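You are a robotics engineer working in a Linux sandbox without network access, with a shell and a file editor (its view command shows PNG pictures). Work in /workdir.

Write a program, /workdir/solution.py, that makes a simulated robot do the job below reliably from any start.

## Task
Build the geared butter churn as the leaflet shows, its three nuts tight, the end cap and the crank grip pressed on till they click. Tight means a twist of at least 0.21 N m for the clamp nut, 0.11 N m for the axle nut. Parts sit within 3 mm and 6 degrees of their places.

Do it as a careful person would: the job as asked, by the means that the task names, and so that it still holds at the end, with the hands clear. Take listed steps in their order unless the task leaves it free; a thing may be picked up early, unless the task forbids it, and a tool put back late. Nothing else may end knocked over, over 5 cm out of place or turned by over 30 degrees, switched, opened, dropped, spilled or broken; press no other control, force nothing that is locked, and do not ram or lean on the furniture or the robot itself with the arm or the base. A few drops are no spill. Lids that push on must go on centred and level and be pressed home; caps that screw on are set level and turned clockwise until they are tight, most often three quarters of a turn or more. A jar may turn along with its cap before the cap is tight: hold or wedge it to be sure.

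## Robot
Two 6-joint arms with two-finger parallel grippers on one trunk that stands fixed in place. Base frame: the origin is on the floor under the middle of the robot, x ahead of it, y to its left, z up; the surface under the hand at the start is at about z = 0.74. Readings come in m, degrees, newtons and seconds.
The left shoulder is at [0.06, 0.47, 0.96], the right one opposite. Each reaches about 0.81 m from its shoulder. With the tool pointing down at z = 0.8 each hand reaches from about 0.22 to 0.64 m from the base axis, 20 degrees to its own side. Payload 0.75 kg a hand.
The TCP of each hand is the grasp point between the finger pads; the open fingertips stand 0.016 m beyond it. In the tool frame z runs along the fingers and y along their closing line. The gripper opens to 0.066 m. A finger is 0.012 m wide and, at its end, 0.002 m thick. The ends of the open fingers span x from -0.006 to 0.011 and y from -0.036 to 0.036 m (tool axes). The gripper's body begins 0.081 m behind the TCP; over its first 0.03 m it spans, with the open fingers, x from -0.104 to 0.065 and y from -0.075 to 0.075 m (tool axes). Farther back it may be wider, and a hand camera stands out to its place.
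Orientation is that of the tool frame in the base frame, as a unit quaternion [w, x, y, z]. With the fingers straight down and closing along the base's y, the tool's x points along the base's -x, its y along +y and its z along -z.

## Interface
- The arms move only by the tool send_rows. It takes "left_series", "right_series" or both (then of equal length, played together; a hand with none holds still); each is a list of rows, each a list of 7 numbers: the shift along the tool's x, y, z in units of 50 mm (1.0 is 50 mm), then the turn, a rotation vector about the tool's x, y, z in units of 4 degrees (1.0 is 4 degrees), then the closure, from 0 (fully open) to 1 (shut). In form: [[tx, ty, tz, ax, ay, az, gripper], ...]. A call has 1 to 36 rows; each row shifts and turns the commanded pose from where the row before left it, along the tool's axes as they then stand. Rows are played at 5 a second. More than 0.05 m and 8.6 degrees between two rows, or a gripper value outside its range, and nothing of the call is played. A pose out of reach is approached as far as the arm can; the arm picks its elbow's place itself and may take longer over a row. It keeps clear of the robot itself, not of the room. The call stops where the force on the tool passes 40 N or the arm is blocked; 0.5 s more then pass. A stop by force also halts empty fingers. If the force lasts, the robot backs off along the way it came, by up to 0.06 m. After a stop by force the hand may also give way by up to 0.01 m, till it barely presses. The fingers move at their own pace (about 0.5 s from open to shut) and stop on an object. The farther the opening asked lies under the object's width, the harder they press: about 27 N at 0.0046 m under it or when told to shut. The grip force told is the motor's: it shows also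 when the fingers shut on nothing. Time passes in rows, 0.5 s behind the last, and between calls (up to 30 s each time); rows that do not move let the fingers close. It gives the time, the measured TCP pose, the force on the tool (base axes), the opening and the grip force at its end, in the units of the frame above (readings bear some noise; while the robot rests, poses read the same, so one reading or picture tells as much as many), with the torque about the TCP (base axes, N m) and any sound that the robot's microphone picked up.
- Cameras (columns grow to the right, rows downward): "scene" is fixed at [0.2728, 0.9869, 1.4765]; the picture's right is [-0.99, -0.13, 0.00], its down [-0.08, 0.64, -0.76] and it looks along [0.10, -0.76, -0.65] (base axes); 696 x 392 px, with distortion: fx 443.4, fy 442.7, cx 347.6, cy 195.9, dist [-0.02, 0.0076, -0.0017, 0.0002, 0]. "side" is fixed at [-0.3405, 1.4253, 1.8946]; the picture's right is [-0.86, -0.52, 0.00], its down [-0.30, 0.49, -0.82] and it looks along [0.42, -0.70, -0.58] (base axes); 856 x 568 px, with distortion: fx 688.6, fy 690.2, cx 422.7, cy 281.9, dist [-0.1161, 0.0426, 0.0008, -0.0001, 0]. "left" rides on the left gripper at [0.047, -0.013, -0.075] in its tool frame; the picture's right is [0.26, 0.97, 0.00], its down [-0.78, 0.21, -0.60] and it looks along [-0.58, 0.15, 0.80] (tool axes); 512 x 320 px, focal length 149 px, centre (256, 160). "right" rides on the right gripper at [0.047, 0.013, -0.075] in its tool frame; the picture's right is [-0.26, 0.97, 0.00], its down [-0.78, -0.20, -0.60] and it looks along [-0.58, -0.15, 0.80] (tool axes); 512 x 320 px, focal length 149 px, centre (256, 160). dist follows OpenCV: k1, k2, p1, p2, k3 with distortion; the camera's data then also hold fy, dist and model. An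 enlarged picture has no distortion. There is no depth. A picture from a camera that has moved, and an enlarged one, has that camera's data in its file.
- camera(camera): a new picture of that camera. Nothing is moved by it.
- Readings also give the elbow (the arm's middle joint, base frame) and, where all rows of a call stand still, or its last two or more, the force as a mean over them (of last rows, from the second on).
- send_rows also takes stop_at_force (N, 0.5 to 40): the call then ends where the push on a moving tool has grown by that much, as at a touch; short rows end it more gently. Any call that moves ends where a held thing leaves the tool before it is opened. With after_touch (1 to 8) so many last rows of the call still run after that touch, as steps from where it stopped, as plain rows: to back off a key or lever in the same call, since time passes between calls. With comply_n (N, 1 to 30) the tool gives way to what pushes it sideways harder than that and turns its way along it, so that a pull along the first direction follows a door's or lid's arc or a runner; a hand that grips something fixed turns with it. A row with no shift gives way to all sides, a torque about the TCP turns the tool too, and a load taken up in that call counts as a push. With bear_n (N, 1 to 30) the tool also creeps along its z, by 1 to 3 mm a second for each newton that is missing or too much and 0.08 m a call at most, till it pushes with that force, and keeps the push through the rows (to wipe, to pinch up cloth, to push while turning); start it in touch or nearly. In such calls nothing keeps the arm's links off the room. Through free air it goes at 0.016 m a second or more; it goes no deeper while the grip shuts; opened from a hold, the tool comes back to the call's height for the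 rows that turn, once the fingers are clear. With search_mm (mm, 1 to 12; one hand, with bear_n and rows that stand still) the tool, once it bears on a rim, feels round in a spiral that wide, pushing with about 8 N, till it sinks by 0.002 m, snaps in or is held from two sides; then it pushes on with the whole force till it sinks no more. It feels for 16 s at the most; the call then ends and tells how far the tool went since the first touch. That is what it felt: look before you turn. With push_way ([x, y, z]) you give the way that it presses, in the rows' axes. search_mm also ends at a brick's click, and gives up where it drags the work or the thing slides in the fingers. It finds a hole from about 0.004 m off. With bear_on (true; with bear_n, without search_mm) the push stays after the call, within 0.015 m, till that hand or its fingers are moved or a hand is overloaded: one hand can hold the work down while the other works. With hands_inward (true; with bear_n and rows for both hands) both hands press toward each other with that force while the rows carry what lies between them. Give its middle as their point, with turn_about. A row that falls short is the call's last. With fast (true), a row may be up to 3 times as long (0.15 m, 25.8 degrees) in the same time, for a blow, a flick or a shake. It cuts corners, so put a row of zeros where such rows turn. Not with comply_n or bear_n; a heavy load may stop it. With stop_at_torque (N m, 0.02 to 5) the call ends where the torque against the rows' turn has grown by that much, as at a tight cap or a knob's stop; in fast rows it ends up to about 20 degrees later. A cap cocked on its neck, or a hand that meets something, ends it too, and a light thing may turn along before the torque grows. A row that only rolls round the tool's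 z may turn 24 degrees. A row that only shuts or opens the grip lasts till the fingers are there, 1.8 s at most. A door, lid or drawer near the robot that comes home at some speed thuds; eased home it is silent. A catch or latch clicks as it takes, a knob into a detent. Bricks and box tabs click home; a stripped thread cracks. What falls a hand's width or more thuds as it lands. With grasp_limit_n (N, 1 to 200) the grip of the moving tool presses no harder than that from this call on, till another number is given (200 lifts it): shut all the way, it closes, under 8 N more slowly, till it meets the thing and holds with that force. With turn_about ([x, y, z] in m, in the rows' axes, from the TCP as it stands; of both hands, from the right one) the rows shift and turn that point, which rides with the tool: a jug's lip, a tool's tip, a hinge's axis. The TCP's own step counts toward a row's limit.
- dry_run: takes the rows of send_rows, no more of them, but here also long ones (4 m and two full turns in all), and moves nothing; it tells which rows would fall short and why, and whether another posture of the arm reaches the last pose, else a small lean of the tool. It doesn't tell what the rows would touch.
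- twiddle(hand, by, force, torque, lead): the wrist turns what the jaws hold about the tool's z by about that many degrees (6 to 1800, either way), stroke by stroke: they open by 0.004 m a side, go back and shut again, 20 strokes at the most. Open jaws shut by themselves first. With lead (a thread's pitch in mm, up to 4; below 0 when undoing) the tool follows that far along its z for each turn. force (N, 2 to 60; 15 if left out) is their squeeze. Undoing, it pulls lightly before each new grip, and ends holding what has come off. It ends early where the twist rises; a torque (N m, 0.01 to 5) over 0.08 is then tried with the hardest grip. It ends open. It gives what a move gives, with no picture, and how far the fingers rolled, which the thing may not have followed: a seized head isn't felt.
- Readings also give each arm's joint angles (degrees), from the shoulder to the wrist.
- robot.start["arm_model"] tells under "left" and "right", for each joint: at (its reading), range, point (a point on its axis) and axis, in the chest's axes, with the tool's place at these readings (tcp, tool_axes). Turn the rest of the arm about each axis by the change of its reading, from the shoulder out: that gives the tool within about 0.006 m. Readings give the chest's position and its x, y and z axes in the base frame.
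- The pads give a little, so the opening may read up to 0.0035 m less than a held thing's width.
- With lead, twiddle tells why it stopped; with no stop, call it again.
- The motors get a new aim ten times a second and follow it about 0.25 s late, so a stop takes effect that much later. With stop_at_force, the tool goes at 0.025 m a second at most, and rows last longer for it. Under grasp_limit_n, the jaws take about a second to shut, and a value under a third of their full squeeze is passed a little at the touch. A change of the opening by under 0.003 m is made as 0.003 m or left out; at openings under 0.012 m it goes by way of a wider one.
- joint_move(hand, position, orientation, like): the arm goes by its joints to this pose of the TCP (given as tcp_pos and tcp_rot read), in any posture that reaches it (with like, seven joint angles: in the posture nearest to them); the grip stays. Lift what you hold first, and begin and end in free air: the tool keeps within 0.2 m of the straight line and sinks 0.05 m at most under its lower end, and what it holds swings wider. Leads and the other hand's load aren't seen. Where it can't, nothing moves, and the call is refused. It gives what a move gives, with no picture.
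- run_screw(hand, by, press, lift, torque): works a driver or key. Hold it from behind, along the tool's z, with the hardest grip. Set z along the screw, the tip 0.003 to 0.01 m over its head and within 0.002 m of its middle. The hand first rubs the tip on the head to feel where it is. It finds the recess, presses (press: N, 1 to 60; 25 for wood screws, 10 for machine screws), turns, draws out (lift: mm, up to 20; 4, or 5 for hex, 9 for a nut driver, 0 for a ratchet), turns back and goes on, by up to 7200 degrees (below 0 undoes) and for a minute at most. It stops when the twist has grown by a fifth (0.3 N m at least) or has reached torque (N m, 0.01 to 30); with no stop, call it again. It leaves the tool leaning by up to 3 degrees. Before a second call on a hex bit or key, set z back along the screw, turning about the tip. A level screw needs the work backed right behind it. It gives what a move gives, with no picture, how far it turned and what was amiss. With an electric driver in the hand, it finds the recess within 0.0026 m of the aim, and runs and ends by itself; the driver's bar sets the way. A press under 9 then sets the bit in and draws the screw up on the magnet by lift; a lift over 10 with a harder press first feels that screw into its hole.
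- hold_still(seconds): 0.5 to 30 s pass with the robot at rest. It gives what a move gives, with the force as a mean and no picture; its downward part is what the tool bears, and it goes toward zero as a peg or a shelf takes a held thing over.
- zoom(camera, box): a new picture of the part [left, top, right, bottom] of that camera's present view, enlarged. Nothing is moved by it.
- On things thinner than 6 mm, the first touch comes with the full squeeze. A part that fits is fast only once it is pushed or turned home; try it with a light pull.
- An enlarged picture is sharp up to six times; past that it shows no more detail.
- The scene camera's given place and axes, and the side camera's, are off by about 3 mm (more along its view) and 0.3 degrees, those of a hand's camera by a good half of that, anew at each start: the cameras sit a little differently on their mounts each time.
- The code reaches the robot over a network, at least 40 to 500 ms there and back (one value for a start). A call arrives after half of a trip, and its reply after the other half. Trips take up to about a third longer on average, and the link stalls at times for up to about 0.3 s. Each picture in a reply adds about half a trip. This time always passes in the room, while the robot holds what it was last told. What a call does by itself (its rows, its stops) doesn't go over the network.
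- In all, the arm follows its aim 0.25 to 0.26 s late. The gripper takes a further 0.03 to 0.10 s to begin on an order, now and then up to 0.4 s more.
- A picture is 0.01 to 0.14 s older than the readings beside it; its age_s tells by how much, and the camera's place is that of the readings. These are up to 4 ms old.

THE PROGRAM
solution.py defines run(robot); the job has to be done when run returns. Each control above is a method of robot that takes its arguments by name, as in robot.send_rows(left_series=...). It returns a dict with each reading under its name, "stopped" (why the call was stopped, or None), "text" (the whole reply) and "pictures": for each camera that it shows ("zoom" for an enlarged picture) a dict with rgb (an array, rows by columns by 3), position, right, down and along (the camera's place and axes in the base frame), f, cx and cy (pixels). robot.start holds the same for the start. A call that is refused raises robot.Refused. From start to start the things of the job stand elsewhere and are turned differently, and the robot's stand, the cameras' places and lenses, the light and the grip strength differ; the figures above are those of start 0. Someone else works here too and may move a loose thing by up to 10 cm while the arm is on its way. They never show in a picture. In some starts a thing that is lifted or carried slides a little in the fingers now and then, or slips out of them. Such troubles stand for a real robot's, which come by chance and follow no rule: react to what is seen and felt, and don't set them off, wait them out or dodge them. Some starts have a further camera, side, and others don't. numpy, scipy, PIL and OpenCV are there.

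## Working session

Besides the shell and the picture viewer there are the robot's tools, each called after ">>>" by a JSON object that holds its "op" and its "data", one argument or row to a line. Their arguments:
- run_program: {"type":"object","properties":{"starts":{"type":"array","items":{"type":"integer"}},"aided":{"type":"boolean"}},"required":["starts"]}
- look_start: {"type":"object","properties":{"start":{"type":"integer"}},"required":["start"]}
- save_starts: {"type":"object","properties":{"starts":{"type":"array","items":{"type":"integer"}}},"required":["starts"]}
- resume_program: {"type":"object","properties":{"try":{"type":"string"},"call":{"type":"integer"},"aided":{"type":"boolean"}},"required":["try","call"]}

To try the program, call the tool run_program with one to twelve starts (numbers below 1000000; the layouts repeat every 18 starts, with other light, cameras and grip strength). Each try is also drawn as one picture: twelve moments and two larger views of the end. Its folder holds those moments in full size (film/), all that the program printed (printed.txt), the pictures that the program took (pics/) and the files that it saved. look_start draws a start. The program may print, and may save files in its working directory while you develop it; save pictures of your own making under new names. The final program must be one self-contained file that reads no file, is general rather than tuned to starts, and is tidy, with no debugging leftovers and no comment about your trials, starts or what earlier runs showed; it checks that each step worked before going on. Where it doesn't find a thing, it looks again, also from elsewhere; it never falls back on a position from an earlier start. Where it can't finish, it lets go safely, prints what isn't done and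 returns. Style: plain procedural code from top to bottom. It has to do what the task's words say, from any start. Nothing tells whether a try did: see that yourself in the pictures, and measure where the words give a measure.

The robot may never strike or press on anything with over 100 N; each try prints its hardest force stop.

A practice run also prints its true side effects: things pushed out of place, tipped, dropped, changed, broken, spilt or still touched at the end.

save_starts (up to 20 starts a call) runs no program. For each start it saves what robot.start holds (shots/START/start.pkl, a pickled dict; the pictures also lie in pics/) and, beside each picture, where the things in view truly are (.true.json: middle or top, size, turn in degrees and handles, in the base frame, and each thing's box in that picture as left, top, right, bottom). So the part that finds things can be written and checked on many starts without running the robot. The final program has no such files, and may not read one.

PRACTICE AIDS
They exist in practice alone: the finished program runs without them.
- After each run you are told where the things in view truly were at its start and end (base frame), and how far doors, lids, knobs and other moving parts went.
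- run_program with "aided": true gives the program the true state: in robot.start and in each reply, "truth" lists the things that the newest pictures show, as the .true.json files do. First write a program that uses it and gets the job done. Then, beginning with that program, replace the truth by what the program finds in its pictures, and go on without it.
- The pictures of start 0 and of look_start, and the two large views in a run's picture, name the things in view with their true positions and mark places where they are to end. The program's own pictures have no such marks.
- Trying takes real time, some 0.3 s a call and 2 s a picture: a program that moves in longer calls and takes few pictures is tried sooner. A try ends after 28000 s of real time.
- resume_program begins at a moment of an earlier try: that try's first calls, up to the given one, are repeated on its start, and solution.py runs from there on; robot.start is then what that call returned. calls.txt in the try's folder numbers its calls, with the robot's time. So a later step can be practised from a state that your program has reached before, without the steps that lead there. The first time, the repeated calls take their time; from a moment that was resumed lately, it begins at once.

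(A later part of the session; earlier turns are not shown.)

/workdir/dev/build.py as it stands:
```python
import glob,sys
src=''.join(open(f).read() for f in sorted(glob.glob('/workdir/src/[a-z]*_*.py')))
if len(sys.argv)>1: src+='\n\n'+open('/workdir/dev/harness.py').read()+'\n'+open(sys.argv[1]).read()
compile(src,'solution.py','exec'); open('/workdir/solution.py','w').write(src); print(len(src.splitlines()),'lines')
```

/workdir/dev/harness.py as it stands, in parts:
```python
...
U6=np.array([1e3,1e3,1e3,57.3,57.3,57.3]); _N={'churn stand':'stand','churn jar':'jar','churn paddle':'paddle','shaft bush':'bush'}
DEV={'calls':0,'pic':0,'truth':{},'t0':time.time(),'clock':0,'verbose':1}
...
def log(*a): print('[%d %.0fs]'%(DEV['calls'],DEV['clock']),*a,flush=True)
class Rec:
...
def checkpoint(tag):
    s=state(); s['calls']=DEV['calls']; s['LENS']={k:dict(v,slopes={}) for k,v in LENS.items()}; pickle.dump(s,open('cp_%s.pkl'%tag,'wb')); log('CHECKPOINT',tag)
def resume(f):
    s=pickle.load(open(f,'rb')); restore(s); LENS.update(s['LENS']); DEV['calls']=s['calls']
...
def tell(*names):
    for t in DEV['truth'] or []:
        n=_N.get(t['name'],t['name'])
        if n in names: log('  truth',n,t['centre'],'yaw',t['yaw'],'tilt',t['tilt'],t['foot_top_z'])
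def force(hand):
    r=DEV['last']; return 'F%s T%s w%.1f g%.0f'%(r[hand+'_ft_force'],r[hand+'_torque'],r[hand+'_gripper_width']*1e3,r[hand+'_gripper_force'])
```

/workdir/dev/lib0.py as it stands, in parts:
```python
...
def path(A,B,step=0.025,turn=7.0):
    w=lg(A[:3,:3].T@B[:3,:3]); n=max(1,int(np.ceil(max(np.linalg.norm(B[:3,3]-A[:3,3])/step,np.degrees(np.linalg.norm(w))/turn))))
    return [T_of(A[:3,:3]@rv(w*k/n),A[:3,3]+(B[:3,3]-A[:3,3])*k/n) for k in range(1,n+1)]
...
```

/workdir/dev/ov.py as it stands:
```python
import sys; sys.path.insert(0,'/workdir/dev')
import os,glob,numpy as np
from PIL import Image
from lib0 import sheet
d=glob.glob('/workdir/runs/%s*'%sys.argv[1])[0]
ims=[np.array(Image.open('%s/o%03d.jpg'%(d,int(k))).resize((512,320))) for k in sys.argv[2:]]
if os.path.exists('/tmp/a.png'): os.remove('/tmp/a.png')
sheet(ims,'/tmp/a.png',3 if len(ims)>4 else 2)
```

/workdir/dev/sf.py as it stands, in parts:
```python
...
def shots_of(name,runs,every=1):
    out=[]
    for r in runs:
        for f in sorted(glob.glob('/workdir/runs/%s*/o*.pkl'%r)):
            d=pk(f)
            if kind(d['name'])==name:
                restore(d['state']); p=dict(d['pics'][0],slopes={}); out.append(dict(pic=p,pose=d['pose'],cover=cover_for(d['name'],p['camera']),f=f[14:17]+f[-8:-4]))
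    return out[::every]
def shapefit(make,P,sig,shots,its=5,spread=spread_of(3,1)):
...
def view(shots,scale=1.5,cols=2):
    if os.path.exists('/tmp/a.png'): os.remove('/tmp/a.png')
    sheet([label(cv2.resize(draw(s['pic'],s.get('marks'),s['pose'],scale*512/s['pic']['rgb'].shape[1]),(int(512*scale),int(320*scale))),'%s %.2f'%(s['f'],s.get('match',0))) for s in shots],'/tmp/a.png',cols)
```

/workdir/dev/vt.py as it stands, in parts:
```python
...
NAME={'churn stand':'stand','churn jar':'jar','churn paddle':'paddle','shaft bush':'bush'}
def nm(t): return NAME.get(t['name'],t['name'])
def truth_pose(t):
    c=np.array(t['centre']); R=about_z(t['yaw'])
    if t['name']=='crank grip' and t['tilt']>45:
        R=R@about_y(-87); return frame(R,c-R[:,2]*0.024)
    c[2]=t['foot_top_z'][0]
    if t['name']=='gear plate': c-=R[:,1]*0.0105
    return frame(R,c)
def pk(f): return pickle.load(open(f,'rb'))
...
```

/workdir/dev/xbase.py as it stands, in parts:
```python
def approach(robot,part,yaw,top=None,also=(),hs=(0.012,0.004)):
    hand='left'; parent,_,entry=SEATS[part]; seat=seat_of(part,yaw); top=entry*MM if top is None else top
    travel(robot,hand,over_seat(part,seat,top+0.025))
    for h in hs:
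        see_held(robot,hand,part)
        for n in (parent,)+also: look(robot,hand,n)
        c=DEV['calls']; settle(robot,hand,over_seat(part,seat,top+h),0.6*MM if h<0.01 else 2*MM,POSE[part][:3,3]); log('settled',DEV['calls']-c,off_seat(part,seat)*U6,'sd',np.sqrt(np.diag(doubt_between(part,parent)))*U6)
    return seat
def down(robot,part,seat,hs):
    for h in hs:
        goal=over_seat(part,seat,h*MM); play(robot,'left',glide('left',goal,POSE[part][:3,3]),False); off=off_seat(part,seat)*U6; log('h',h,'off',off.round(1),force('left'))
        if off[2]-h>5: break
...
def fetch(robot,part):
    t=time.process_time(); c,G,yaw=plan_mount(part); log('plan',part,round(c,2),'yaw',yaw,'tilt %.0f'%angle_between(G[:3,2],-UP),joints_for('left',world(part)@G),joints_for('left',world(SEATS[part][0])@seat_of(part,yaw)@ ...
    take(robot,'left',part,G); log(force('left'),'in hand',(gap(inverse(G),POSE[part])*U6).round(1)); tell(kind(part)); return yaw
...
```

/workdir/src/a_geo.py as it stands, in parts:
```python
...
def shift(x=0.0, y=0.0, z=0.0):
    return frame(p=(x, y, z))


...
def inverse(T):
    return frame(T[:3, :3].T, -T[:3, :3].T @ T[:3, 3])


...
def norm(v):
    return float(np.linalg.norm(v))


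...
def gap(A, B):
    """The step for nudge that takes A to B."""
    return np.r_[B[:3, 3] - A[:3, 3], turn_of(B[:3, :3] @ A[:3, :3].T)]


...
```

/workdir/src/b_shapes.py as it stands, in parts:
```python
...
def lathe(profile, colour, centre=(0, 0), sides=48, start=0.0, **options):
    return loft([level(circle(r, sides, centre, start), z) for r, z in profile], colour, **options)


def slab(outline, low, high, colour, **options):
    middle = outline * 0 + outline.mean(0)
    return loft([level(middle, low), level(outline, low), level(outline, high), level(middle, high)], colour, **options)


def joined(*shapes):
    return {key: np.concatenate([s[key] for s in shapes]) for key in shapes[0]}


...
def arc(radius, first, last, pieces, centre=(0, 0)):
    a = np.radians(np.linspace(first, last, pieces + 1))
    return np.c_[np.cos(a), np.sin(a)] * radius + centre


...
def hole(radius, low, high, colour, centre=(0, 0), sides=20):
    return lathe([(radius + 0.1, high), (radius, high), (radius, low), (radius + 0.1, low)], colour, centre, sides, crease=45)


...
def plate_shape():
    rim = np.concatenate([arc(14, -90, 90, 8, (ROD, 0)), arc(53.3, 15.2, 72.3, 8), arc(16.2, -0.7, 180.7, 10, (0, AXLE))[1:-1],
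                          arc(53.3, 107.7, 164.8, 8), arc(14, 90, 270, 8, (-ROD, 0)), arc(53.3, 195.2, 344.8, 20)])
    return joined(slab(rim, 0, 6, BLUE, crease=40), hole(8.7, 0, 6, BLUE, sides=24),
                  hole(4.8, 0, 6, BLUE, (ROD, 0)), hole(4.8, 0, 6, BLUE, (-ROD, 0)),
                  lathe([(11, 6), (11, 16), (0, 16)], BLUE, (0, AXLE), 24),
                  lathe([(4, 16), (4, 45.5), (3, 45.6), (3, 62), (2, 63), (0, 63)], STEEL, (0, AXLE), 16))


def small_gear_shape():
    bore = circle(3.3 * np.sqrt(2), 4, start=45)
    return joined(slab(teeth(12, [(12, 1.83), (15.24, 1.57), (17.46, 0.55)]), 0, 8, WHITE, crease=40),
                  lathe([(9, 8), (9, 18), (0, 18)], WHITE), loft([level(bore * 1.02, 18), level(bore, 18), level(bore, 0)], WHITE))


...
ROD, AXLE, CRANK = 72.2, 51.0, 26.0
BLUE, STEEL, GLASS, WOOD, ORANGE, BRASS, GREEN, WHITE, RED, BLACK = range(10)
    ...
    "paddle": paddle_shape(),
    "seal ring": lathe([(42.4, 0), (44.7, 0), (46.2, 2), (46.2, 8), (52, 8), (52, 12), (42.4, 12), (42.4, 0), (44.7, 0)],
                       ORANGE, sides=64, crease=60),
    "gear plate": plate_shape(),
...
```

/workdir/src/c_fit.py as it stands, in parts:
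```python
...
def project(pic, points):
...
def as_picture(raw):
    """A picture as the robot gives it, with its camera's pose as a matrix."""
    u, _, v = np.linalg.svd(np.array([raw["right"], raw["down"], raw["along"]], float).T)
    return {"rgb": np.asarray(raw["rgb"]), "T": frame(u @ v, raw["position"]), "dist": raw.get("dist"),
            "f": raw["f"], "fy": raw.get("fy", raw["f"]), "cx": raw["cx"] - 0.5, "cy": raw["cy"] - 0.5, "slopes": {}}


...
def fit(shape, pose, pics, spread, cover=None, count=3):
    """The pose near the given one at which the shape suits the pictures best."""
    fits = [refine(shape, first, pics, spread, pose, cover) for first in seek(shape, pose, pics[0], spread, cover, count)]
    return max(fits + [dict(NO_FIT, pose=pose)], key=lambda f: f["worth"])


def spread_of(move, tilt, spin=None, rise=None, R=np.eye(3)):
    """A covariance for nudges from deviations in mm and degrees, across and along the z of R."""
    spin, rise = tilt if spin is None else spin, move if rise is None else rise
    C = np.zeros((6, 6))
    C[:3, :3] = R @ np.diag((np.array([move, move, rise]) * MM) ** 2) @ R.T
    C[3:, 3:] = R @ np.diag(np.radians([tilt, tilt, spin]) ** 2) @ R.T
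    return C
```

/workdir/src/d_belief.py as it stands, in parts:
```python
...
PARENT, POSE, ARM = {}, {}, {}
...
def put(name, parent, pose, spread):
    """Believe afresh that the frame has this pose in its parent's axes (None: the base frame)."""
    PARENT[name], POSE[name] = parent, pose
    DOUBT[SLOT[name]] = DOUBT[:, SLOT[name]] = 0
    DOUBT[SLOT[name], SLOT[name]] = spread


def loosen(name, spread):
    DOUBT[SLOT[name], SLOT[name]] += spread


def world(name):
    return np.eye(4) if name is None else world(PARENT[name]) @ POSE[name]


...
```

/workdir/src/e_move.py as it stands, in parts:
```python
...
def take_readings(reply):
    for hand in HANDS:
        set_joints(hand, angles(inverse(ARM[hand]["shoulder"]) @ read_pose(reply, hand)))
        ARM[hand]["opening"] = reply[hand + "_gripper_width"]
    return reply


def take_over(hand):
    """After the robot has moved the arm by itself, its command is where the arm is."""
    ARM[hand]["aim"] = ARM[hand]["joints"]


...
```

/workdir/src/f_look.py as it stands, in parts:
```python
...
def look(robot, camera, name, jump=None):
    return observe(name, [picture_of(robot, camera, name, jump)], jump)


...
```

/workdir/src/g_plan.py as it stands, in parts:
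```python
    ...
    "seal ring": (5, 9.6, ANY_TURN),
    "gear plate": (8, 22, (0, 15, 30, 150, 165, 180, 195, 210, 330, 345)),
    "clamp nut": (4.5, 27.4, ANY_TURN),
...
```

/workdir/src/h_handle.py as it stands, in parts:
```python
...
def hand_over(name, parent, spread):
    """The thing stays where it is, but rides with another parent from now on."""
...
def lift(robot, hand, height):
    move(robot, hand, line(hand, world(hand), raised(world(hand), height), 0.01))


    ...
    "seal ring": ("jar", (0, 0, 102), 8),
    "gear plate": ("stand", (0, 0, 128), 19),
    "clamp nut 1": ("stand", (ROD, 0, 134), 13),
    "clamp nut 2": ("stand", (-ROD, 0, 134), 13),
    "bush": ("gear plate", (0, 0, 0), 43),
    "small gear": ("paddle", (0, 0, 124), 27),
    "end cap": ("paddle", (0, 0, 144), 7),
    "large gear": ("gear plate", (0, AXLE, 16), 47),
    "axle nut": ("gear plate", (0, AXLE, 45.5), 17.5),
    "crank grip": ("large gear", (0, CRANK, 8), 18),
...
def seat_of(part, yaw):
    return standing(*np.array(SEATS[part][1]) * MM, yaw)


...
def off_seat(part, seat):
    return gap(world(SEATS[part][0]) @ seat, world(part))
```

```bash
cd /workdir; grep -v '  o[0-9]' runs/021_start0/printed.txt | cut -c1-170 | head -64
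```

```text
[8 11s] [ 49.08 -14.   -77.75]
[13 11s] plan jar 0.2 yaw 180 tilt 0 [-6.58 48.99 54.33 -1.83 75.92 15.19] [-37.05  27.39  90.89  -1.83  60.94   4.06] 0.0s
[26 27s] F[-0.9, 0.3, -7.3] T[-0.18, -0.08, -0.03] w2.6 g27 in hand [ 0.2 -1.8  1.9  0.8 -0.1  0.2]
[26 27s]   truth jar [0.623, 0.451, 0.803] yaw 114.0 tilt 1 [0.746, 0.859]
[32 36s] settled 3 [ 0.76  1.1  22.73 -0.23  0.02  0.25] sd [0.46 0.48 0.43 0.2  0.2  0.68]
[39 42s] settled 5 [-0.27 -0.1  16.74 -0.2   0.19 -0.01] sd [0.35 0.36 0.34 0.17 0.16 0.55]
[40 43s] h 9 off [-0.3 -0.7 10.1 -0.4  0.   0.1] F[-0.9, -0.6, -0.6] T[-0.08, 0.19, 0.05] w2.6 g27
[41 44s] h 3 off [-0.9 -0.5  5.  -0.3  0.4  0.2] F[-3.2, 1.3, -0.4] T[-0.1, 0.17, 0.05] w2.6 g28
[42 45s] h 0 off [-0.7  0.   0.6 -0.2  0.2  0. ] F[-2.0, 1.3, -1.4] T[-0.23, 0.07, 0.14] w2.6 g27
[43 46s] h -2 off [ 1.  -0.5  0.4 -0.4 -0.1 -0.1] F[0.3, 1.6, -0.6] T[-0.01, 0.23, -0.07] w2.6 g28
[44 47s] h -4 off [ 0.9 -0.6  0.2 -0.4 -0.1 -0.1] F[0.0, -0.5, 1.2] T[0.08, 0.33, -0.05] w2.6 g27
[47 50s] seated [ 0.12  0.77 -0.13  0.03  0.21 -0.77]
[47 50s]   truth stand [0.454, 0.229, 0.814] yaw -85.0 tilt 0 [0.74, 0.887]
[47 50s]   truth jar [0.455, 0.229, 0.809] yaw 96.0 tilt 0 [0.754, 0.864]
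[47 50s] CHECKPOINT jar
[47 50s] plan paddle 0.08 yaw 240 tilt 0 [ 19.43  14.77 109.42  -2.41  55.32  -0.28] [-30.62  26.17  86.38  -2.17  66.86  -3.58] 0.0s
[58 64s] F[0.7, 0.8, -5.6] T[0.04, -0.08, -0.06] w6.7 g27 in hand [-0.7  1.  -0.4 -0.4 -0.4 -0.1]
[58 64s]   truth paddle [0.42, 0.591, 0.834] yaw 21.0 tilt 0 [0.758, 0.91]
[60 69s]     wide m0.74 [-0.6 -0.5 -1.6 -0.3  0.1  7.5]
[63 71s] settled 1 [  0.2   -0.78 117.58  -0.07   0.08   0.31] sd [0.64 0.64 0.64 0.24 0.27 0.71]
[71 77s] settled 5 [ -1.22   1.23 109.28   0.18   0.13   0.08] sd [0.45 0.45 0.46 0.18 0.19 0.58]
[76 83s] h 36 off [ 0.7  0.  37.1 -0.1 -0.4  0.1] F[0.1, -0.5, 1.9] T[0.0, 0.15, -0.04] w6.7 g27
[77 84s] h 20 off [ 0.1  0.1 20.9 -0.2 -0.3  0.1] F[-0.4, 0.4, 1.9] T[0.0, 0.08, 0.03] w6.7 g27
[78 85s] h 4 off [ 0.6  0.3  4.7 -0.  -0.3 -0.1] F[0.5, 0.2, 1.7] T[0.04, 0.11, 0.07] w6.7 g27
[79 86s] h 0 off [-0.8  0.6  0.2  0.   0.1  0. ] F[-4.2, 3.3, 1.3] T[0.01, 0.11, -0.03] w6.7 g27
[80 87s] h -2 off [ 0.2  0.6 -0.   0.1 -0.   0. ] F[-3.9, 2.9, 3.6] T[0.03, 0.18, 0.07] w6.7 g27
[81 88s] h -4 off [ 1.1 -0.2  0.2  0.  -0.2  0. ] F[0.2, 0.4, 9.5] T[0.13, 0.12, -0.05] w6.7 g27
[84 91s] seated [-0.22 -0.23 -0.12 -0.15  0.19  3.04]
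[84 91s]   truth jar [0.456, 0.229, 0.809] yaw 96.0 tilt 0 [0.754, 0.864]
[84 91s]   truth paddle [0.456, 0.229, 0.836] yaw -22.0 tilt 0 [0.76, 0.911]
[84 91s] CHECKPOINT paddle
[84 91s] plan seal ring 1.15 yaw 120 tilt 20 [-29.49  59.64  51.81   1.31  48.13  -8.14] [-38.34  17.37 105.4    4.88  37.28 -16.05] 0.2s
[100 109s] F[3.1, -2.2, -4.5] T[-0.03, -0.11, 0.04] w8.3 g27 in hand [ 1.5 -0.1  0.5  0.4  0.   1. ]
[100 109s]   truth seal ring [0.631, 0.204, 0.756] yaw -140.0 tilt 1 [0.749, 0.763]
[105 116s] settled 1 [-0.51  0.43 57.3  -0.48  0.08  0.09] sd [0.47 0.47 0.34 0.18 0.18 0.62]
[113 122s] settled 5 [-0.78 -0.25 23.58 -0.44  0.4   0.05] sd [0.6  0.59 0.55 0.18 0.18 0.54]
[114 122s]     wide m0.61 [-0.3  0.1 -0.1 -0.   0.  -0.5]
[118 125s] settled 2 [ 0.4   0.07 11.19 -0.14  0.22 -0.12] sd [0.38 0.37 0.33 0.14 0.14 0.47]
[119 126s] h 8 off [ 0.1  0.7  6.8 -0.2  0.2 -0. ] F[-0.1, 0.7, 2.1] T[-0.05, -0.03, -0.05] w8.3 g27
[120 127s] h 4 off [ 0.5 -0.5  4.7 -0.4  0.3  0. ] F[-0.9, 0.1, 1.6] T[0.1, 0.06, 0.05] w8.3 g27
[121 128s] h 0 off [ 1.3  0.6  0.5 -0.  -0.3  0.3] F[0.7, 1.2, 7.4] T[0.14, 0.28, 0.02] w8.3 g27
[122 129s] h -2 off [ 1.4  0.4  0.3 -0.3 -0.1  0.1] F[-0.5, 0.4, 3.2] T[0.06, -0.18, 0.12] w8.3 g27
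[123 130s] h -4 off [ 2.1 -0.1 -1.7 -0.5 -0.6  0. ] F[0.0, 0.0, 5.4] T[0.16, -0.1, -0.03] w8.6 g27
[126 133s] seated [-0.22  0.26  0.5   0.07  0.01 -0.4 ]
[126 133s]   truth jar [0.455, 0.229, 0.809] yaw 92.0 tilt 0 [0.754, 0.864]
[126 133s]   truth seal ring [0.455, 0.229, 0.862] yaw -143.0 tilt 0 [0.856, 0.868]
[126 133s] CHECKPOINT sealring
[126 133s] plan gear plate 4.49 yaw 0 tilt 38 [-35.53  62.7   51.19 -29.56  33.07  45.14] [-18.72  17.67 108.52 -48.56  28.82  73.67] 0.0s
[129 139s]     wide m0.53 [ 0.1  5.   5.2 -0.4  0.1 -0.2]
[142 152s] F[13.8, -8.5, -7.7] T[0.02, -0.13, -0.06] w21.1 g26 in hand [ 1.4 -0.  -0.4 -0.2 -0.1  0. ]
[142 152s]   truth gear plate [0.534, 0.032, 0.777] yaw -90.0 tilt 2 [0.744, 0.81]
[147 158s] settled 1 [ 0.6   1.63 57.16 -0.08 -0.67 -0.27] sd [1.22 1.27 1.12 0.34 0.33 0.39]
[151 159s] settled 1 [-0.39  0.02 47.71 -0.04 -0.08  0.31] sd [1.22 1.28 1.11 0.33 0.32 0.38]
[159 165s] settled 5 [ 0.61 -0.28 24.8  -0.04 -0.17 -0.06] sd [1.25 1.32 1.11 0.33 0.31 0.38]
[160 166s] h 19 off [ 0.5  0.2 18.8  0.1 -0.1  0.1] F[-0.3, 1.0, -0.6] T[-0.01, 0.0, -0.05] w21.1 g27
[161 167s] h 16 off [ 0.2  0.3 16.4  0.1  0.2  0.1] F[-4.0, 2.1, -0.5] T[0.02, -0.06, -0.03] w21.1 g27
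[162 168s] h 12 off [ 0.1 -0.2 12.8 -0.1  0.   0.2] F[1.5, -1.3, 1.0] T[0.09, 0.0, -0.07] w21.1 g27
[163 169s] h 6 off [ 0.2 -0.3  6.5 -0.2 -0.1  0.2] F[1.2, 0.2, 1.2] T[0.06, 0.01, -0.03] w21.1 g27
[164 170s] h 0 off [ 0.3 -0.6  2.6 -0.3  0.1  0.1] F[-1.5, 0.1, 1.7] T[0.04, 0.11, -0.1] w21.1 g27
[165 171s] h -2 off [ 0.4 -0.5 -1.6 -0.4 -0.1 -0. ] F[1.6, -0.2, 2.5] T[0.08, -0.01, -0.06] w21.1 g27
[166 172s] h -4 off [ 0.5 -0.5 -1.7 -0.4 -0.1 -0. ] F[-1.1, -1.1, 2.3] T[0.07, -0.1, -0.06] w21.1 g27
[169 175s] seated [ 0.15  0.18 -0.75 -0.01  0.2  -0.24]
[169 175s]   truth stand [0.454, 0.229, 0.814] yaw -85.0 tilt 0 [0.74, 0.887]
[169 175s]   truth gear plate [0.461, 0.23, 0.892] yaw -85.0 tilt 0 [0.861, 0.924]
```

```bash
cd /workdir; python3 dev/ov.py 021 26 27 29 32 37 38 40 46 49
```

```text
(no output)
```

View /tmp/a.png

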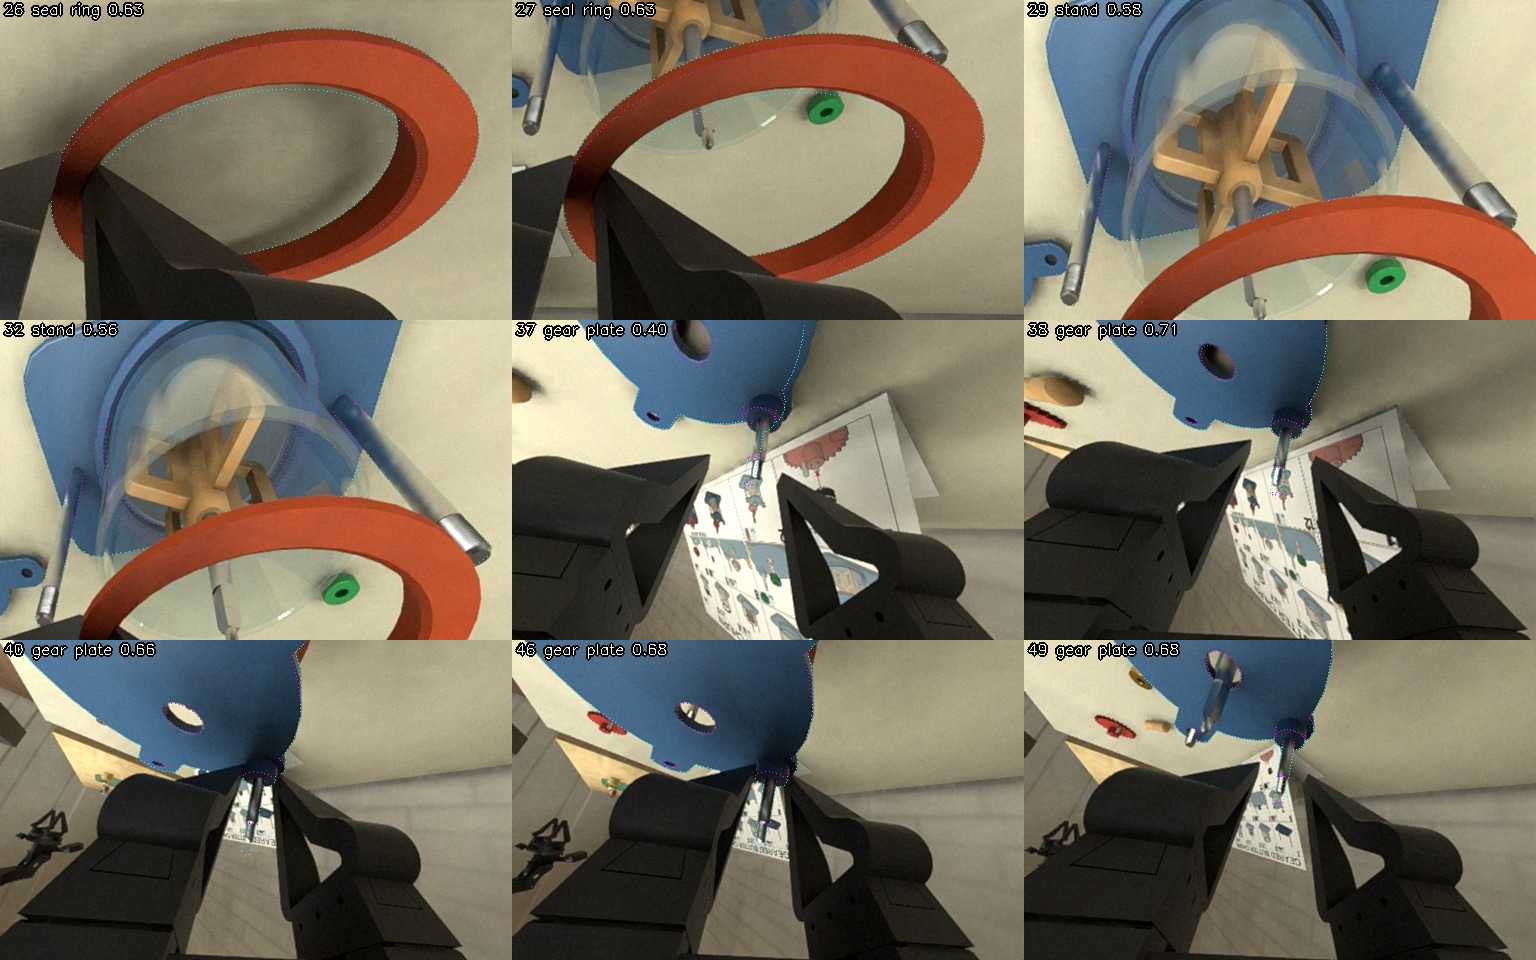

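```bash
cd /workdir; cat > /tmp/s.py <<'E'
import sys; sys.path.insert(0,'/workdir/dev')
from sf import *
def make(P):
    R,w,x,y,b=P['R'],P['w'],P['x'],P['y'],P['b']
    e=np.degrees(np.arcsin(w/R)); g=np.degrees(np.arccos((R*R+y*y-b*b)/(2*R*y))); k=np.degrees(np.arccos((R*R-y*y-b*b)/(2*b*y)))
    o=np.concatenate([arc(w,-90,90,8,(x,0)),arc(R,e,90-g,8),arc(b,90-k,90+k,10,(0,y))[1:-1],arc(R,90+g,180-e,8),arc(w,90,270,8,(-x,0)),arc(R,180+e,360-e,20)])
    h=P['h']; z=P['z0']
    return joined(slab(o,z,h,BLUE,crease=40),hole(P['r0'],z,h,BLUE,sides=24),hole(P['r1'],z,h,BLUE,(x,0)),hole(P['r1'],z,h,BLUE,(-x,0)),
        lathe([(P['rb'],h),(P['rb'],P['hb']),(0,P['hb'])],BLUE,(0,y),24),lathe([(P['ra'],P['hb']),(P['ra'],P['ha']),(P['rt'],P['ha']+0.1),(P['rt'],P['ht']-1),(P['rt']-1,P['ht']),(0,P['ht'])],STEEL,(0,y),16))
P=dict(R=53.3,w=14,x=72.2,y=51,b=16.2,z0=0,h=6,r0=8.7,r1=4.8,rb=11,hb=16,ra=4,ha=44,rt=3,ht=56)
sh=shots_of('gear plate',['013','017','021'])[:6]
import lib0
for f in sorted(glob.glob('/workdir/runs/00[459]*/*.pkl')+glob.glob('/workdir/runs/010*/*.pkl'))[:0]: print(f)
P=shapefit(make,P,{k:1.5 for k in P if k not in('x','z0')},sh,7)
def maker(P):
    return lathe([(P['rb'],0),(P['rl']-1.5,0),(P['rl'],2),(P['rl'],P['h1']),(P['ro'],P['h1']),(P['ro'],P['h']),(P['ri'],P['h']),(P['rb'],0),(P['rl']-1.5,0)],ORANGE,sides=64,crease=60)
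P=dict(ri=42.4,rb=42.4,rl=46.2,ro=52,h1=8,h=12); sh2=shots_of('seal ring',['017','021'])
P=shapefit(maker,P,{k:1.0 for k in P if k not in('ro',)},sh2,7)
view([sh[1],sh[2],sh[4],sh2[2]])
E
python3 /tmp/s.py | grep -v '^[1-5] '; ls runs/004*/ runs/005*/ | head -20
```

```text
0 6 match 0.670
6 6 match 0.782
R=53.08(0.11) w=13.99(0.07) y=51.00(0.17) b=15.81(0.20) h=4.90(0.10) r0=8.72(0.08) r1=4.78(0.12) rb=10.93(0.14) hb=15.00(0.25) ra=3.80(0.09) ha=43.34(0.51) rt=2.38(0.13) ht=54.56(0.43)
0 9 match 0.640
6 9 match 0.784
ri=43.30(0.02) rb=42.51(0.03) rl=46.20(1.00) h1=7.85(0.05) h=11.64(0.04)
runs/004_start11/:
calls.txt
film
film.png
pics
printed.txt
scene.pkl
scene.png
scene_axle_nut_10.pkl
scene_axle_nut_10.png
scene_churn_jar_1.pkl
scene_churn_jar_1.png
scene_churn_paddle_2.pkl
scene_churn_paddle_2.png
scene_churn_stand_0.pkl
scene_churn_stand_0.png
scene_clamp_nut_8.pkl
scene_clamp_nut_8.png
scene_clamp_nut_9.pkl
scene_clamp_nut_9.png
```

View /tmp/a.png

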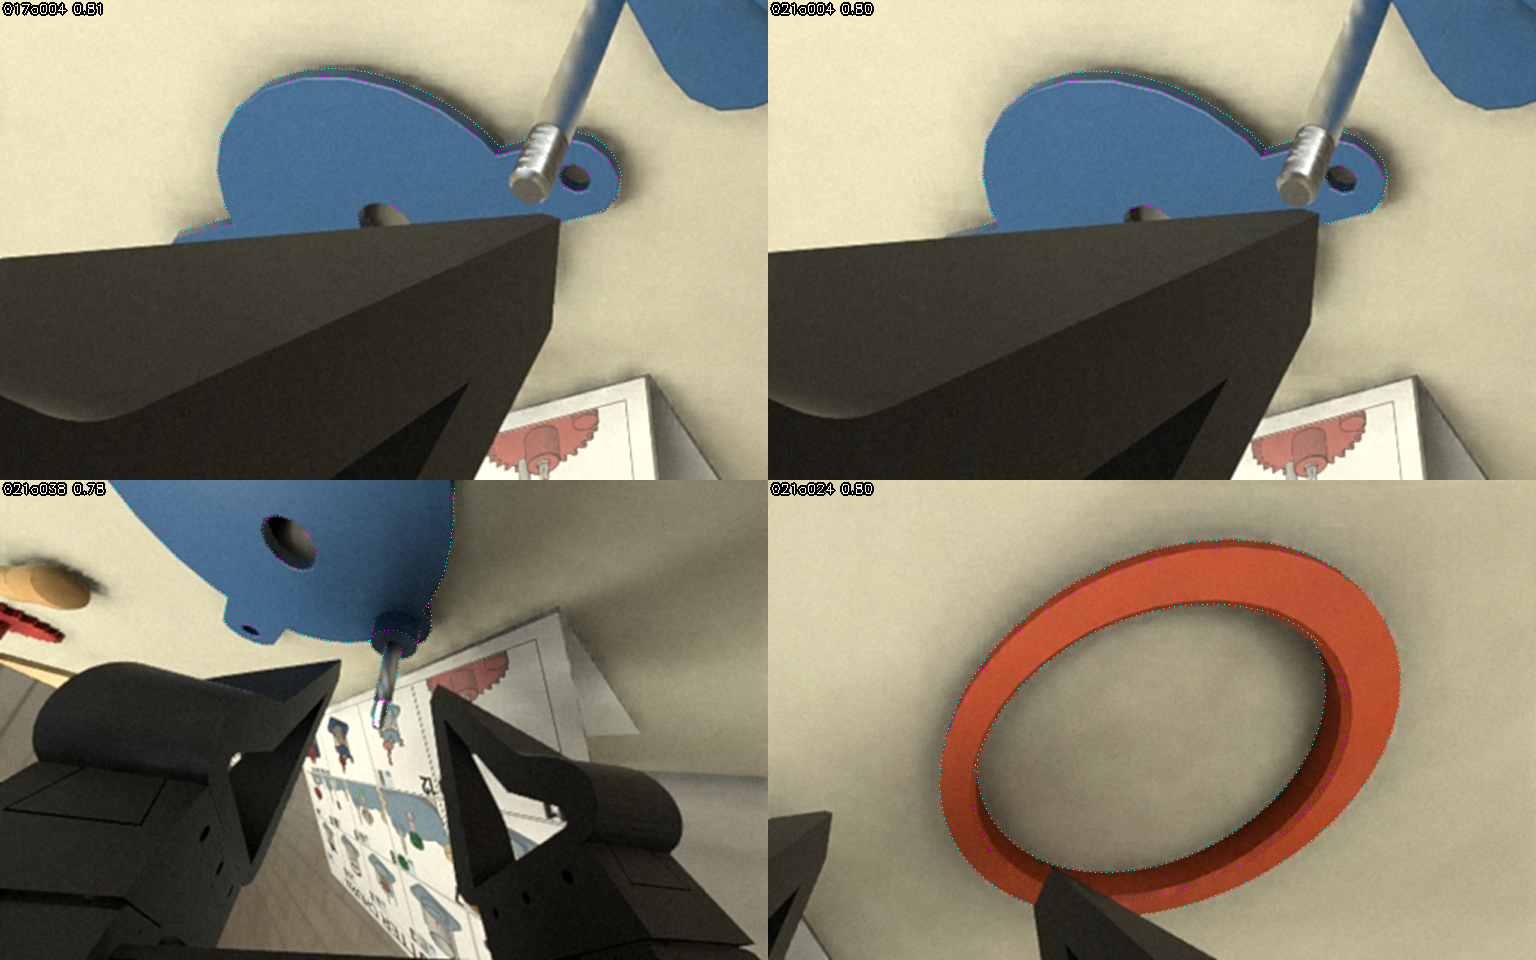

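```bash
cd /workdir; cat >> dev/sf.py <<'E'
def old_shots(name,S,dz=0):
    out=[]; key={v:k for k,v in NAME.items()}.get(name,name).replace(' ','_')
    for f in sorted(glob.glob('/workdir/runs/00[45]*/*%s*.pkl'%key)):
        p=pk(f); pic=as_picture(p); L=[t for t in p['truth'] if nm(t)==name]
        if not L: continue
        t=min(L,key=lambda t:norm(project(pic,np.array(t['centre']))[0]-(pic['rgb'].shape[1]/2,pic['rgb'].shape[0]/2)))
        r=fit(S,shift(z=dz)@truth_pose(t),[pic],spread_of(10,1.5,2))
        if r['match']>0.4: out.append(dict(pic=pic,pose=r['pose'],cover=None,f=f[14:17]+f.split('/')[-1][:5]))
    return out
E
cat > /tmp/s.py <<'E'
import sys; sys.path.insert(0,'/workdir/dev')
from sf import *
def make(P):
    R,w,x,y,b=P['R'],P['w'],P['x'],P['y'],P['b']
    e=np.degrees(np.arcsin(w/R)); g=np.degrees(np.arccos((R*R+y*y-b*b)/(2*R*y))); k=np.degrees(np.arccos((R*R-y*y-b*b)/(2*b*y)))
    o=np.concatenate([arc(w,-90,90,8,(x,0)),arc(R,e,90-g,8),arc(b,90-k,90+k,10,(0,y))[1:-1],arc(R,90+g,180-e,8),arc(w,90,270,8,(-x,0)),arc(R,180+e,360-e,20)])
    h=P['h']; z=P['z0']
    return joined(slab(o,z,h,BLUE,crease=40),hole(P['r0'],z,h,BLUE,sides=24),hole(P['r1'],z,h,BLUE,(x,0)),hole(P['r1'],z,h,BLUE,(-x,0)),
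        lathe([(P['rb'],h),(P['rb'],P['hb']),(0,P['hb'])],BLUE,(0,y),24),lathe([(P['ra'],P['hb']),(P['ra'],P['ha']),(P['rt'],P['ha']+0.1),(P['rt'],P['ht']-1),(P['rt']-1,P['ht']),(0,P['ht'])],STEEL,(0,y),16))
P=dict(R=53.1,w=14,x=72.2,y=51,b=16,z0=0.5,h=5.4,r0=8.7,r1=4.8,rb=11,hb=15.6,ra=3.9,ha=44,rt=2.6,ht=55.5)
sh=old_shots('gear plate',make(P),0.007); print(len(sh))
P=shapefit(make,P,{k:1.5 for k in P if k not in('x','z0')},sh+shots_of('gear plate',['013','017','021'])[:6],7)
view(sh[:6],1.0,3)
def maker(P):
    return lathe([(P['rb'],0),(P['rl']-1.5,0),(P['rl'],2),(P['rl'],P['h1']),(P['ro'],P['h1']),(P['ro'],P['h']),(P['ri'],P['h']),(P['rb'],P['hc']),(P['rb'],0),(P['rl']-1.5,0)],ORANGE,sides=64,crease=50)
P=dict(ri=43.5,rb=42.4,rl=46.2,ro=52,h1=8,h=11.8,hc=9); sh2=shots_of('seal ring',['017','021'])+old_shots('seal ring',maker(P))
P=shapefit(maker,P,{k:1.0 for k in P if k not in('ro',)},sh2,7)
E
python3 /tmp/s.py | grep -v '^[1-5] '
```

```text
8
0 14 match 0.753
6 14 match 0.781
R=53.15(0.04) w=13.99(0.03) y=50.88(0.07) b=16.10(0.06) h=5.70(0.06) r0=8.76(0.05) r1=4.89(0.06) rb=11.01(0.06) hb=16.05(0.12) ra=3.98(0.05) ha=44.37(0.25) rt=2.59(0.07) ht=56.37(0.19)
0 17 match 0.779
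6 17 match 0.907
ri=43.88(0.11) rb=42.45(0.01) rl=46.31(0.11) h1=7.69(0.04) h=11.62(0.03) hc=10.02(0.05)
```

View /tmp/a.png

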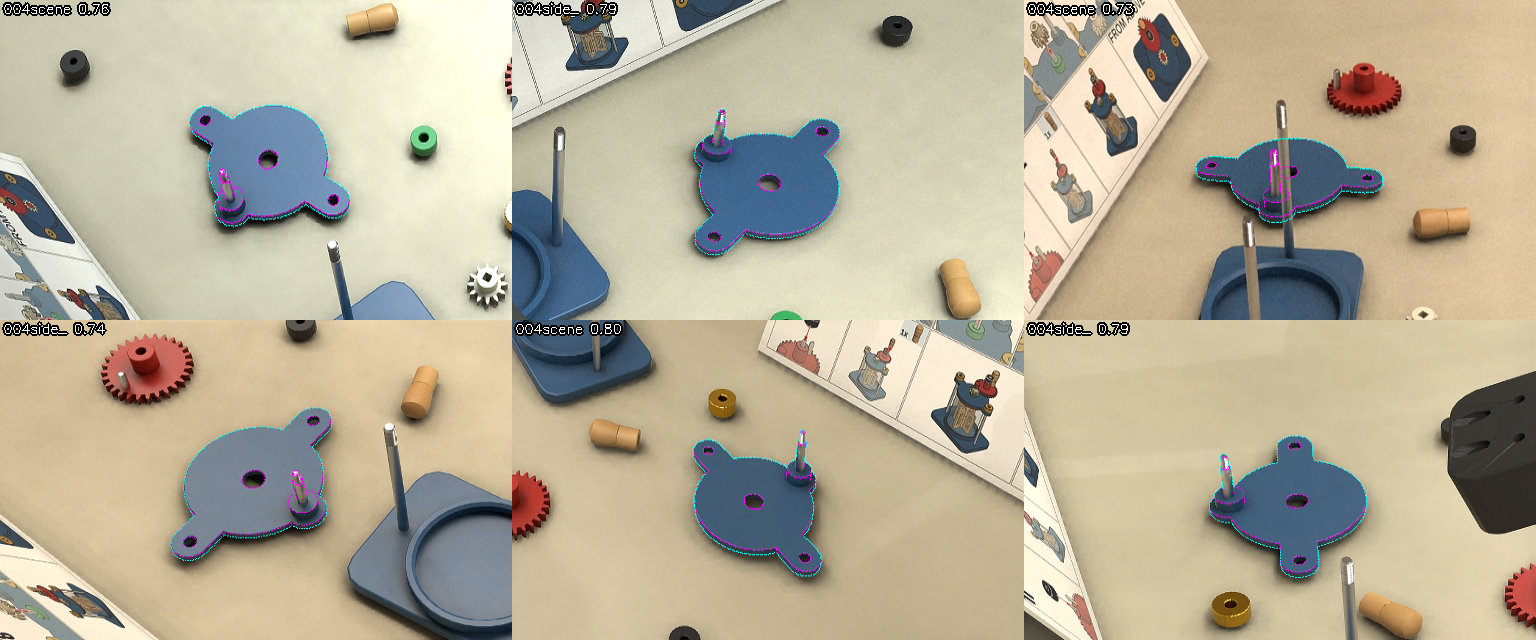

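```bash
cd /workdir; python3 - <<'E'
s=open('src/b_shapes.py').read()
old=s[s.index("    rim = np.concatenate([arc(14"):s.index("def small_gear_shape")]
new='''    rim = np.concatenate([arc(14, -90, 90, 8, (ROD, 0)), arc(53.15, 15.3, 72.4, 8), arc(16.1, -1.1, 181.1, 10, (0, AXLE))[1:-1],
                          arc(53.15, 107.6, 164.7, 8), arc(14, 90, 270, 8, (-ROD, 0)), arc(53.15, 195.3, 344.7, 20)])
    return joined(slab(rim, 7.4, 12.6, BLUE, crease=40), hole(8.75, 7.4, 12.6, BLUE, sides=24),
                  hole(4.9, 7.4, 12.6, BLUE, (ROD, 0)), hole(4.9, 7.4, 12.6, BLUE, (-ROD, 0)),
                  lathe([(38, 0), (41, 0), (41, 7)], BLUE, strength=0.0),
                  lathe([(11, 12.6), (11, 22.9), (0, 22.9)], BLUE, (0, AXLE), 24),
                  lathe([(4, 22.9), (4, 51.2), (2.6, 51.3), (2.6, 62), (1.6, 63), (0, 63)], STEEL, (0, AXLE), 16))


'''
s=s.replace(old,new)
s=s.replace('''lathe([(42.4, 0), (44.7, 0), (46.2, 2), (46.2, 8), (52, 8), (52, 12), (42.4, 12), (42.4, 0), (44.7, 0)],
                       ORANGE, sides=64, crease=60),''','''lathe([(42.45, 0), (44.8, 0), (46.3, 2), (46.3, 7.9), (52, 7.9), (52, 11.8), (43.9, 11.8), (42.45, 10.2),
                        (42.45, 0), (44.8, 0)], ORANGE, sides=64, crease=45),''')
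open('src/b_shapes.py','w').write(s)
s=open('src/h_handle.py').read()
s=s.replace("(0, 0, 128), 19","(0, 0, 121), 19").replace('"gear plate", (0, 0, 0), 43','"gear plate", (0, 0, 7), 43').replace("(0, AXLE, 16), 47","(0, AXLE, 23), 40").replace("(0, AXLE, 45.5), 17.5","(0, AXLE, 51.3), 11.7")
open('src/h_handle.py','w').write(s)
s=open('src/g_plan.py').read()
s=s.replace('"gear plate": (8, 22,','"gear plate": (15, 22,')
open('src/g_plan.py','w').write(s)
E
cp dev/xbase.py dev/x5.py; cat >> dev/x5.py <<'E'
def run(robot):
    robot=Rec(robot); resume('/workdir/runs/021_start0/cp_gearplate.pkl'); DEV['keep']=1
    put('gear plate','stand',seat_of('gear plate',0),spread_of(0.7,0.3,0.5,0.5)); loosen('left shoulder',spread_of(2,0.2,rise=4)); loosen('left flange',np.eye(6)*np.radians(0.4)**2)
    lift(robot,'left',0.04)
    part=min(('clamp nut 1','clamp nut 2'),key=lambda n:-world(n)[1,3])
    yaw=fetch(robot,part); seat=approach(robot,part,yaw,None,('gear plate',),(0.012,0.003)); checkpoint('overnut'); down(robot,part,seat,(12,10,8,6,4,2,0)); checkpoint('nutdown')
E
python3 dev/build.py dev/x5.py
```

```text
1209 lines
```

>>> {"op": "resume_program", "data": {
  "try": "021_start0",
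  "call": 169,
  "aided": true
}}

```text
start 0: the program ran to its end; ended at 210 s after 33 calls; force stops 0; side effects: churn nut0 is still touched; picture: runs/022_start0/film.png
truly, at the start (base frame, m): churn stand middle [0.454, 0.229, 0.814], turned -85.0 degrees; churn jar middle [0.627, 0.451, 0.795], turned 114.0 degrees; churn paddle middle [0.422, 0.591, 0.816], turned 21.0 degrees; seal ring middle [0.636, 0.203, 0.746], turned -142.0 degrees; gear plate middle [0.538, 0.028, 0.771], turned -90.0 degrees; shaft bush middle [0.575, 0.347, 0.748], turned 125.0 degrees; small gear middle [0.295, 0.221, 0.749], turned -172.0 degrees; large gear middle [0.361, -0.253, 0.754], turned -15.0 degrees; clamp nut middle [0.311, 0.314, 0.748], turned -61.0 degrees; clamp nut middle [0.397, 0.002, 0.748], turned 97.0 degrees; axle nut middle [0.284, 0.071, 0.748], turned 123.0 degrees; end cap middle [0.387, 0.427, 0.747], turned -54.0 degrees; crank grip middle [0.432, -0.119, 0.751], turned -132.0 degrees; leaflet middle [0.732, -0.122, 0.873], turned -86.0 degrees
truly, at the end (base frame, m): churn stand middle [0.454, 0.229, 0.814], turned -85.0 degrees; churn jar middle [0.455, 0.229, 0.809], turned 92.0 degrees; churn paddle middle [0.455, 0.229, 0.836], turned -31.0 degrees; seal ring middle [0.455, 0.229, 0.862], turned -143.0 degrees; gear plate middle [0.461, 0.23, 0.892], turned -85.0 degrees; shaft bush middle [0.575, 0.347, 0.748], turned 125.0 degrees; small gear middle [0.295, 0.221, 0.749], turned -172.0 degrees; large gear middle [0.361, -0.253, 0.754], turned -15.0 degrees; clamp nut middle [0.461, 0.158, 0.889], turned -24.0 degrees; clamp nut middle [0.397, 0.002, 0.748], turned 97.0 degrees; axle nut middle [0.284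, 0.071, 0.748], turned 123.0 degrees; end cap middle [0.387, 0.427, 0.747], turned -54.0 degrees; crank grip middle [0.432, -0.119, 0.751], turned -132.0 degrees; leaflet middle [0.732, -0.122, 0.873], turned -86.0 degrees
[170 177s] plan clamp nut 1 0.39 yaw 60 tilt 0 [-31.55  18.5  133.43  -2.64  27.28  46.37] [-37.19  33.87  71.64  -2.38  73.73   4.05] 0.1s
[173 182s]  o1 left clamp nut 1 m0.58 n1238 z4.2 d [ 1.4  2.   1.1 -0.  -0.  -0.1] s0
[175 184s]  o2 left clamp nut 1 m0.51 n2012 z6.0 d [-0.3  0.2 -0.1  0.1  0.2 -0.2] s1
[187 196s]  o3 left clamp nut 1 m0.56 n1604 z4.2 d [ 0.7 -0.4 -0.1  0.3 -0.3 -0.3] s1
[187 196s] F[-0.2, 0.6, -5.6] T[-0.03, -0.05, -0.06] w26.9 g27 in hand [-0.2  0.  -0.5 -0.3  0.5  0.5]
[187 196s]   truth clamp nut [0.311, 0.313, 0.767] yaw -61.0 tilt 0 [0.759, 0.775]
[187 196s]   truth clamp nut [0.397, 0.002, 0.748] yaw 97.0 tilt 0 [0.74, 0.756]
[189 200s]  o4 left clamp nut 1 m0.51 n1634 z4.3 d [-0.   0.  -0.   0.  -0.   0.3] s0
[190 200s]  o5 left stand m0.76 n633 z1.9 d [-0.6 -1.3 -1.5  0.  -0.  -0.1] s1
[191 200s]  o6 left gear plate m0.65 n1420 z1.9 d [-0.5 -0.1 -0.2  0.2  0.  -0.1] s1
[192 202s] settled 1 [ 0.03  0.22 26.82 -0.02  0.05  0.02] sd [0.58 0.56 0.43 0.29 0.26 1.48]
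[193 202s]  o7 left clamp nut 1 m0.52 n1623 z4.3 d [-0.   0.   0.  -0.   0.   0.2] s0
[194 202s]  o8 left stand m0.80 n609 z1.8 d [ 0.1 -0.  -0.  -0.   0.  -0. ] s0
[195 202s]  o9 left gear plate m0.63 n1444 z1.8 d [0.2 0.1 0.1 0.1 0.  0. ] s1
[196 204s] settled 1 [-0.28  0.06 15.08  0.27  0.18  0.26] sd [0.47 0.49 0.37 0.26 0.22 1.27]
[196 204s] CHECKPOINT overnut
[197 205s] h 12 off [ 0.5  0.3 12.5  0.2 -0.2  0.1] F[5.5, -3.8, 5.0] T[0.08, 0.17, 0.08] w26.9 g27
[198 206s] h 10 off [ 0.4  0.3 12.4  0.2 -0.2  0.1] F[2.3, -1.9, 2.4] T[0.0, 0.08, -0.03] w26.9 g27
[199 207s] h 8 off [-0.1  0.6  8.2  0.2 -0.2  0.1] F[-4.6, 2.4, 2.3] T[-0.06, -0.08, -0.03] w26.9 g27
[200 208s] h 6 off [-0.1  0.6  8.2  0.1 -0.1  0.1] F[-2.5, 2.5, 3.3] T[0.16, 0.04, 0.01] w26.9 g27
[201 209s] h 4 off [-0.1  0.6  8.2  0.1 -0.1  0.1] F[-2.3, 2.6, 5.3] T[0.21, 0.05, -0.01] w26.9 g27
[202 210s] h 2 off [ 0.2  0.5  8.  -0.1 -0.4  0.2] F[1.9, -0.8, 12.4] T[0.27, 0.15, 0.03] w26.9 g27
[202 210s] CHECKPOINT nutdown
```

```bash
cd /workdir; cp dev/xbase.py dev/x6.py; cat >> dev/x6.py <<'E'
def run(robot):
    robot=Rec(robot); resume('/workdir/runs/022_start0/cp_nutdown.pkl'); DEV['keep']=1; part='clamp nut 1'; seat=seat_of(part,60); hand='left'
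    down(robot,part,seat,(5,)); G=inverse(POSE[part]); hand_over(part,'stand',spread_of(0.3,0.3,3,0.5))
    for k in range(6):
        r=take_readings(robot.twiddle(hand=hand,by=360,force=15,torque=0.3,lead=1.5)); take_over(hand)
        if k==0: print(r['text'])
        log('tool',(gap(world('stand')@seat@G,world(hand))*U6).round(1),ARM[hand]['joints'][5],force(hand)); loosen(part,spread_of(0.1,0.1,1,2)); look(robot,hand,part); log('nut',off_seat(part,seat)*U6); tell('clamp nut')
E
python3 dev/build.py dev/x6.py
```

```text
1210 lines
```

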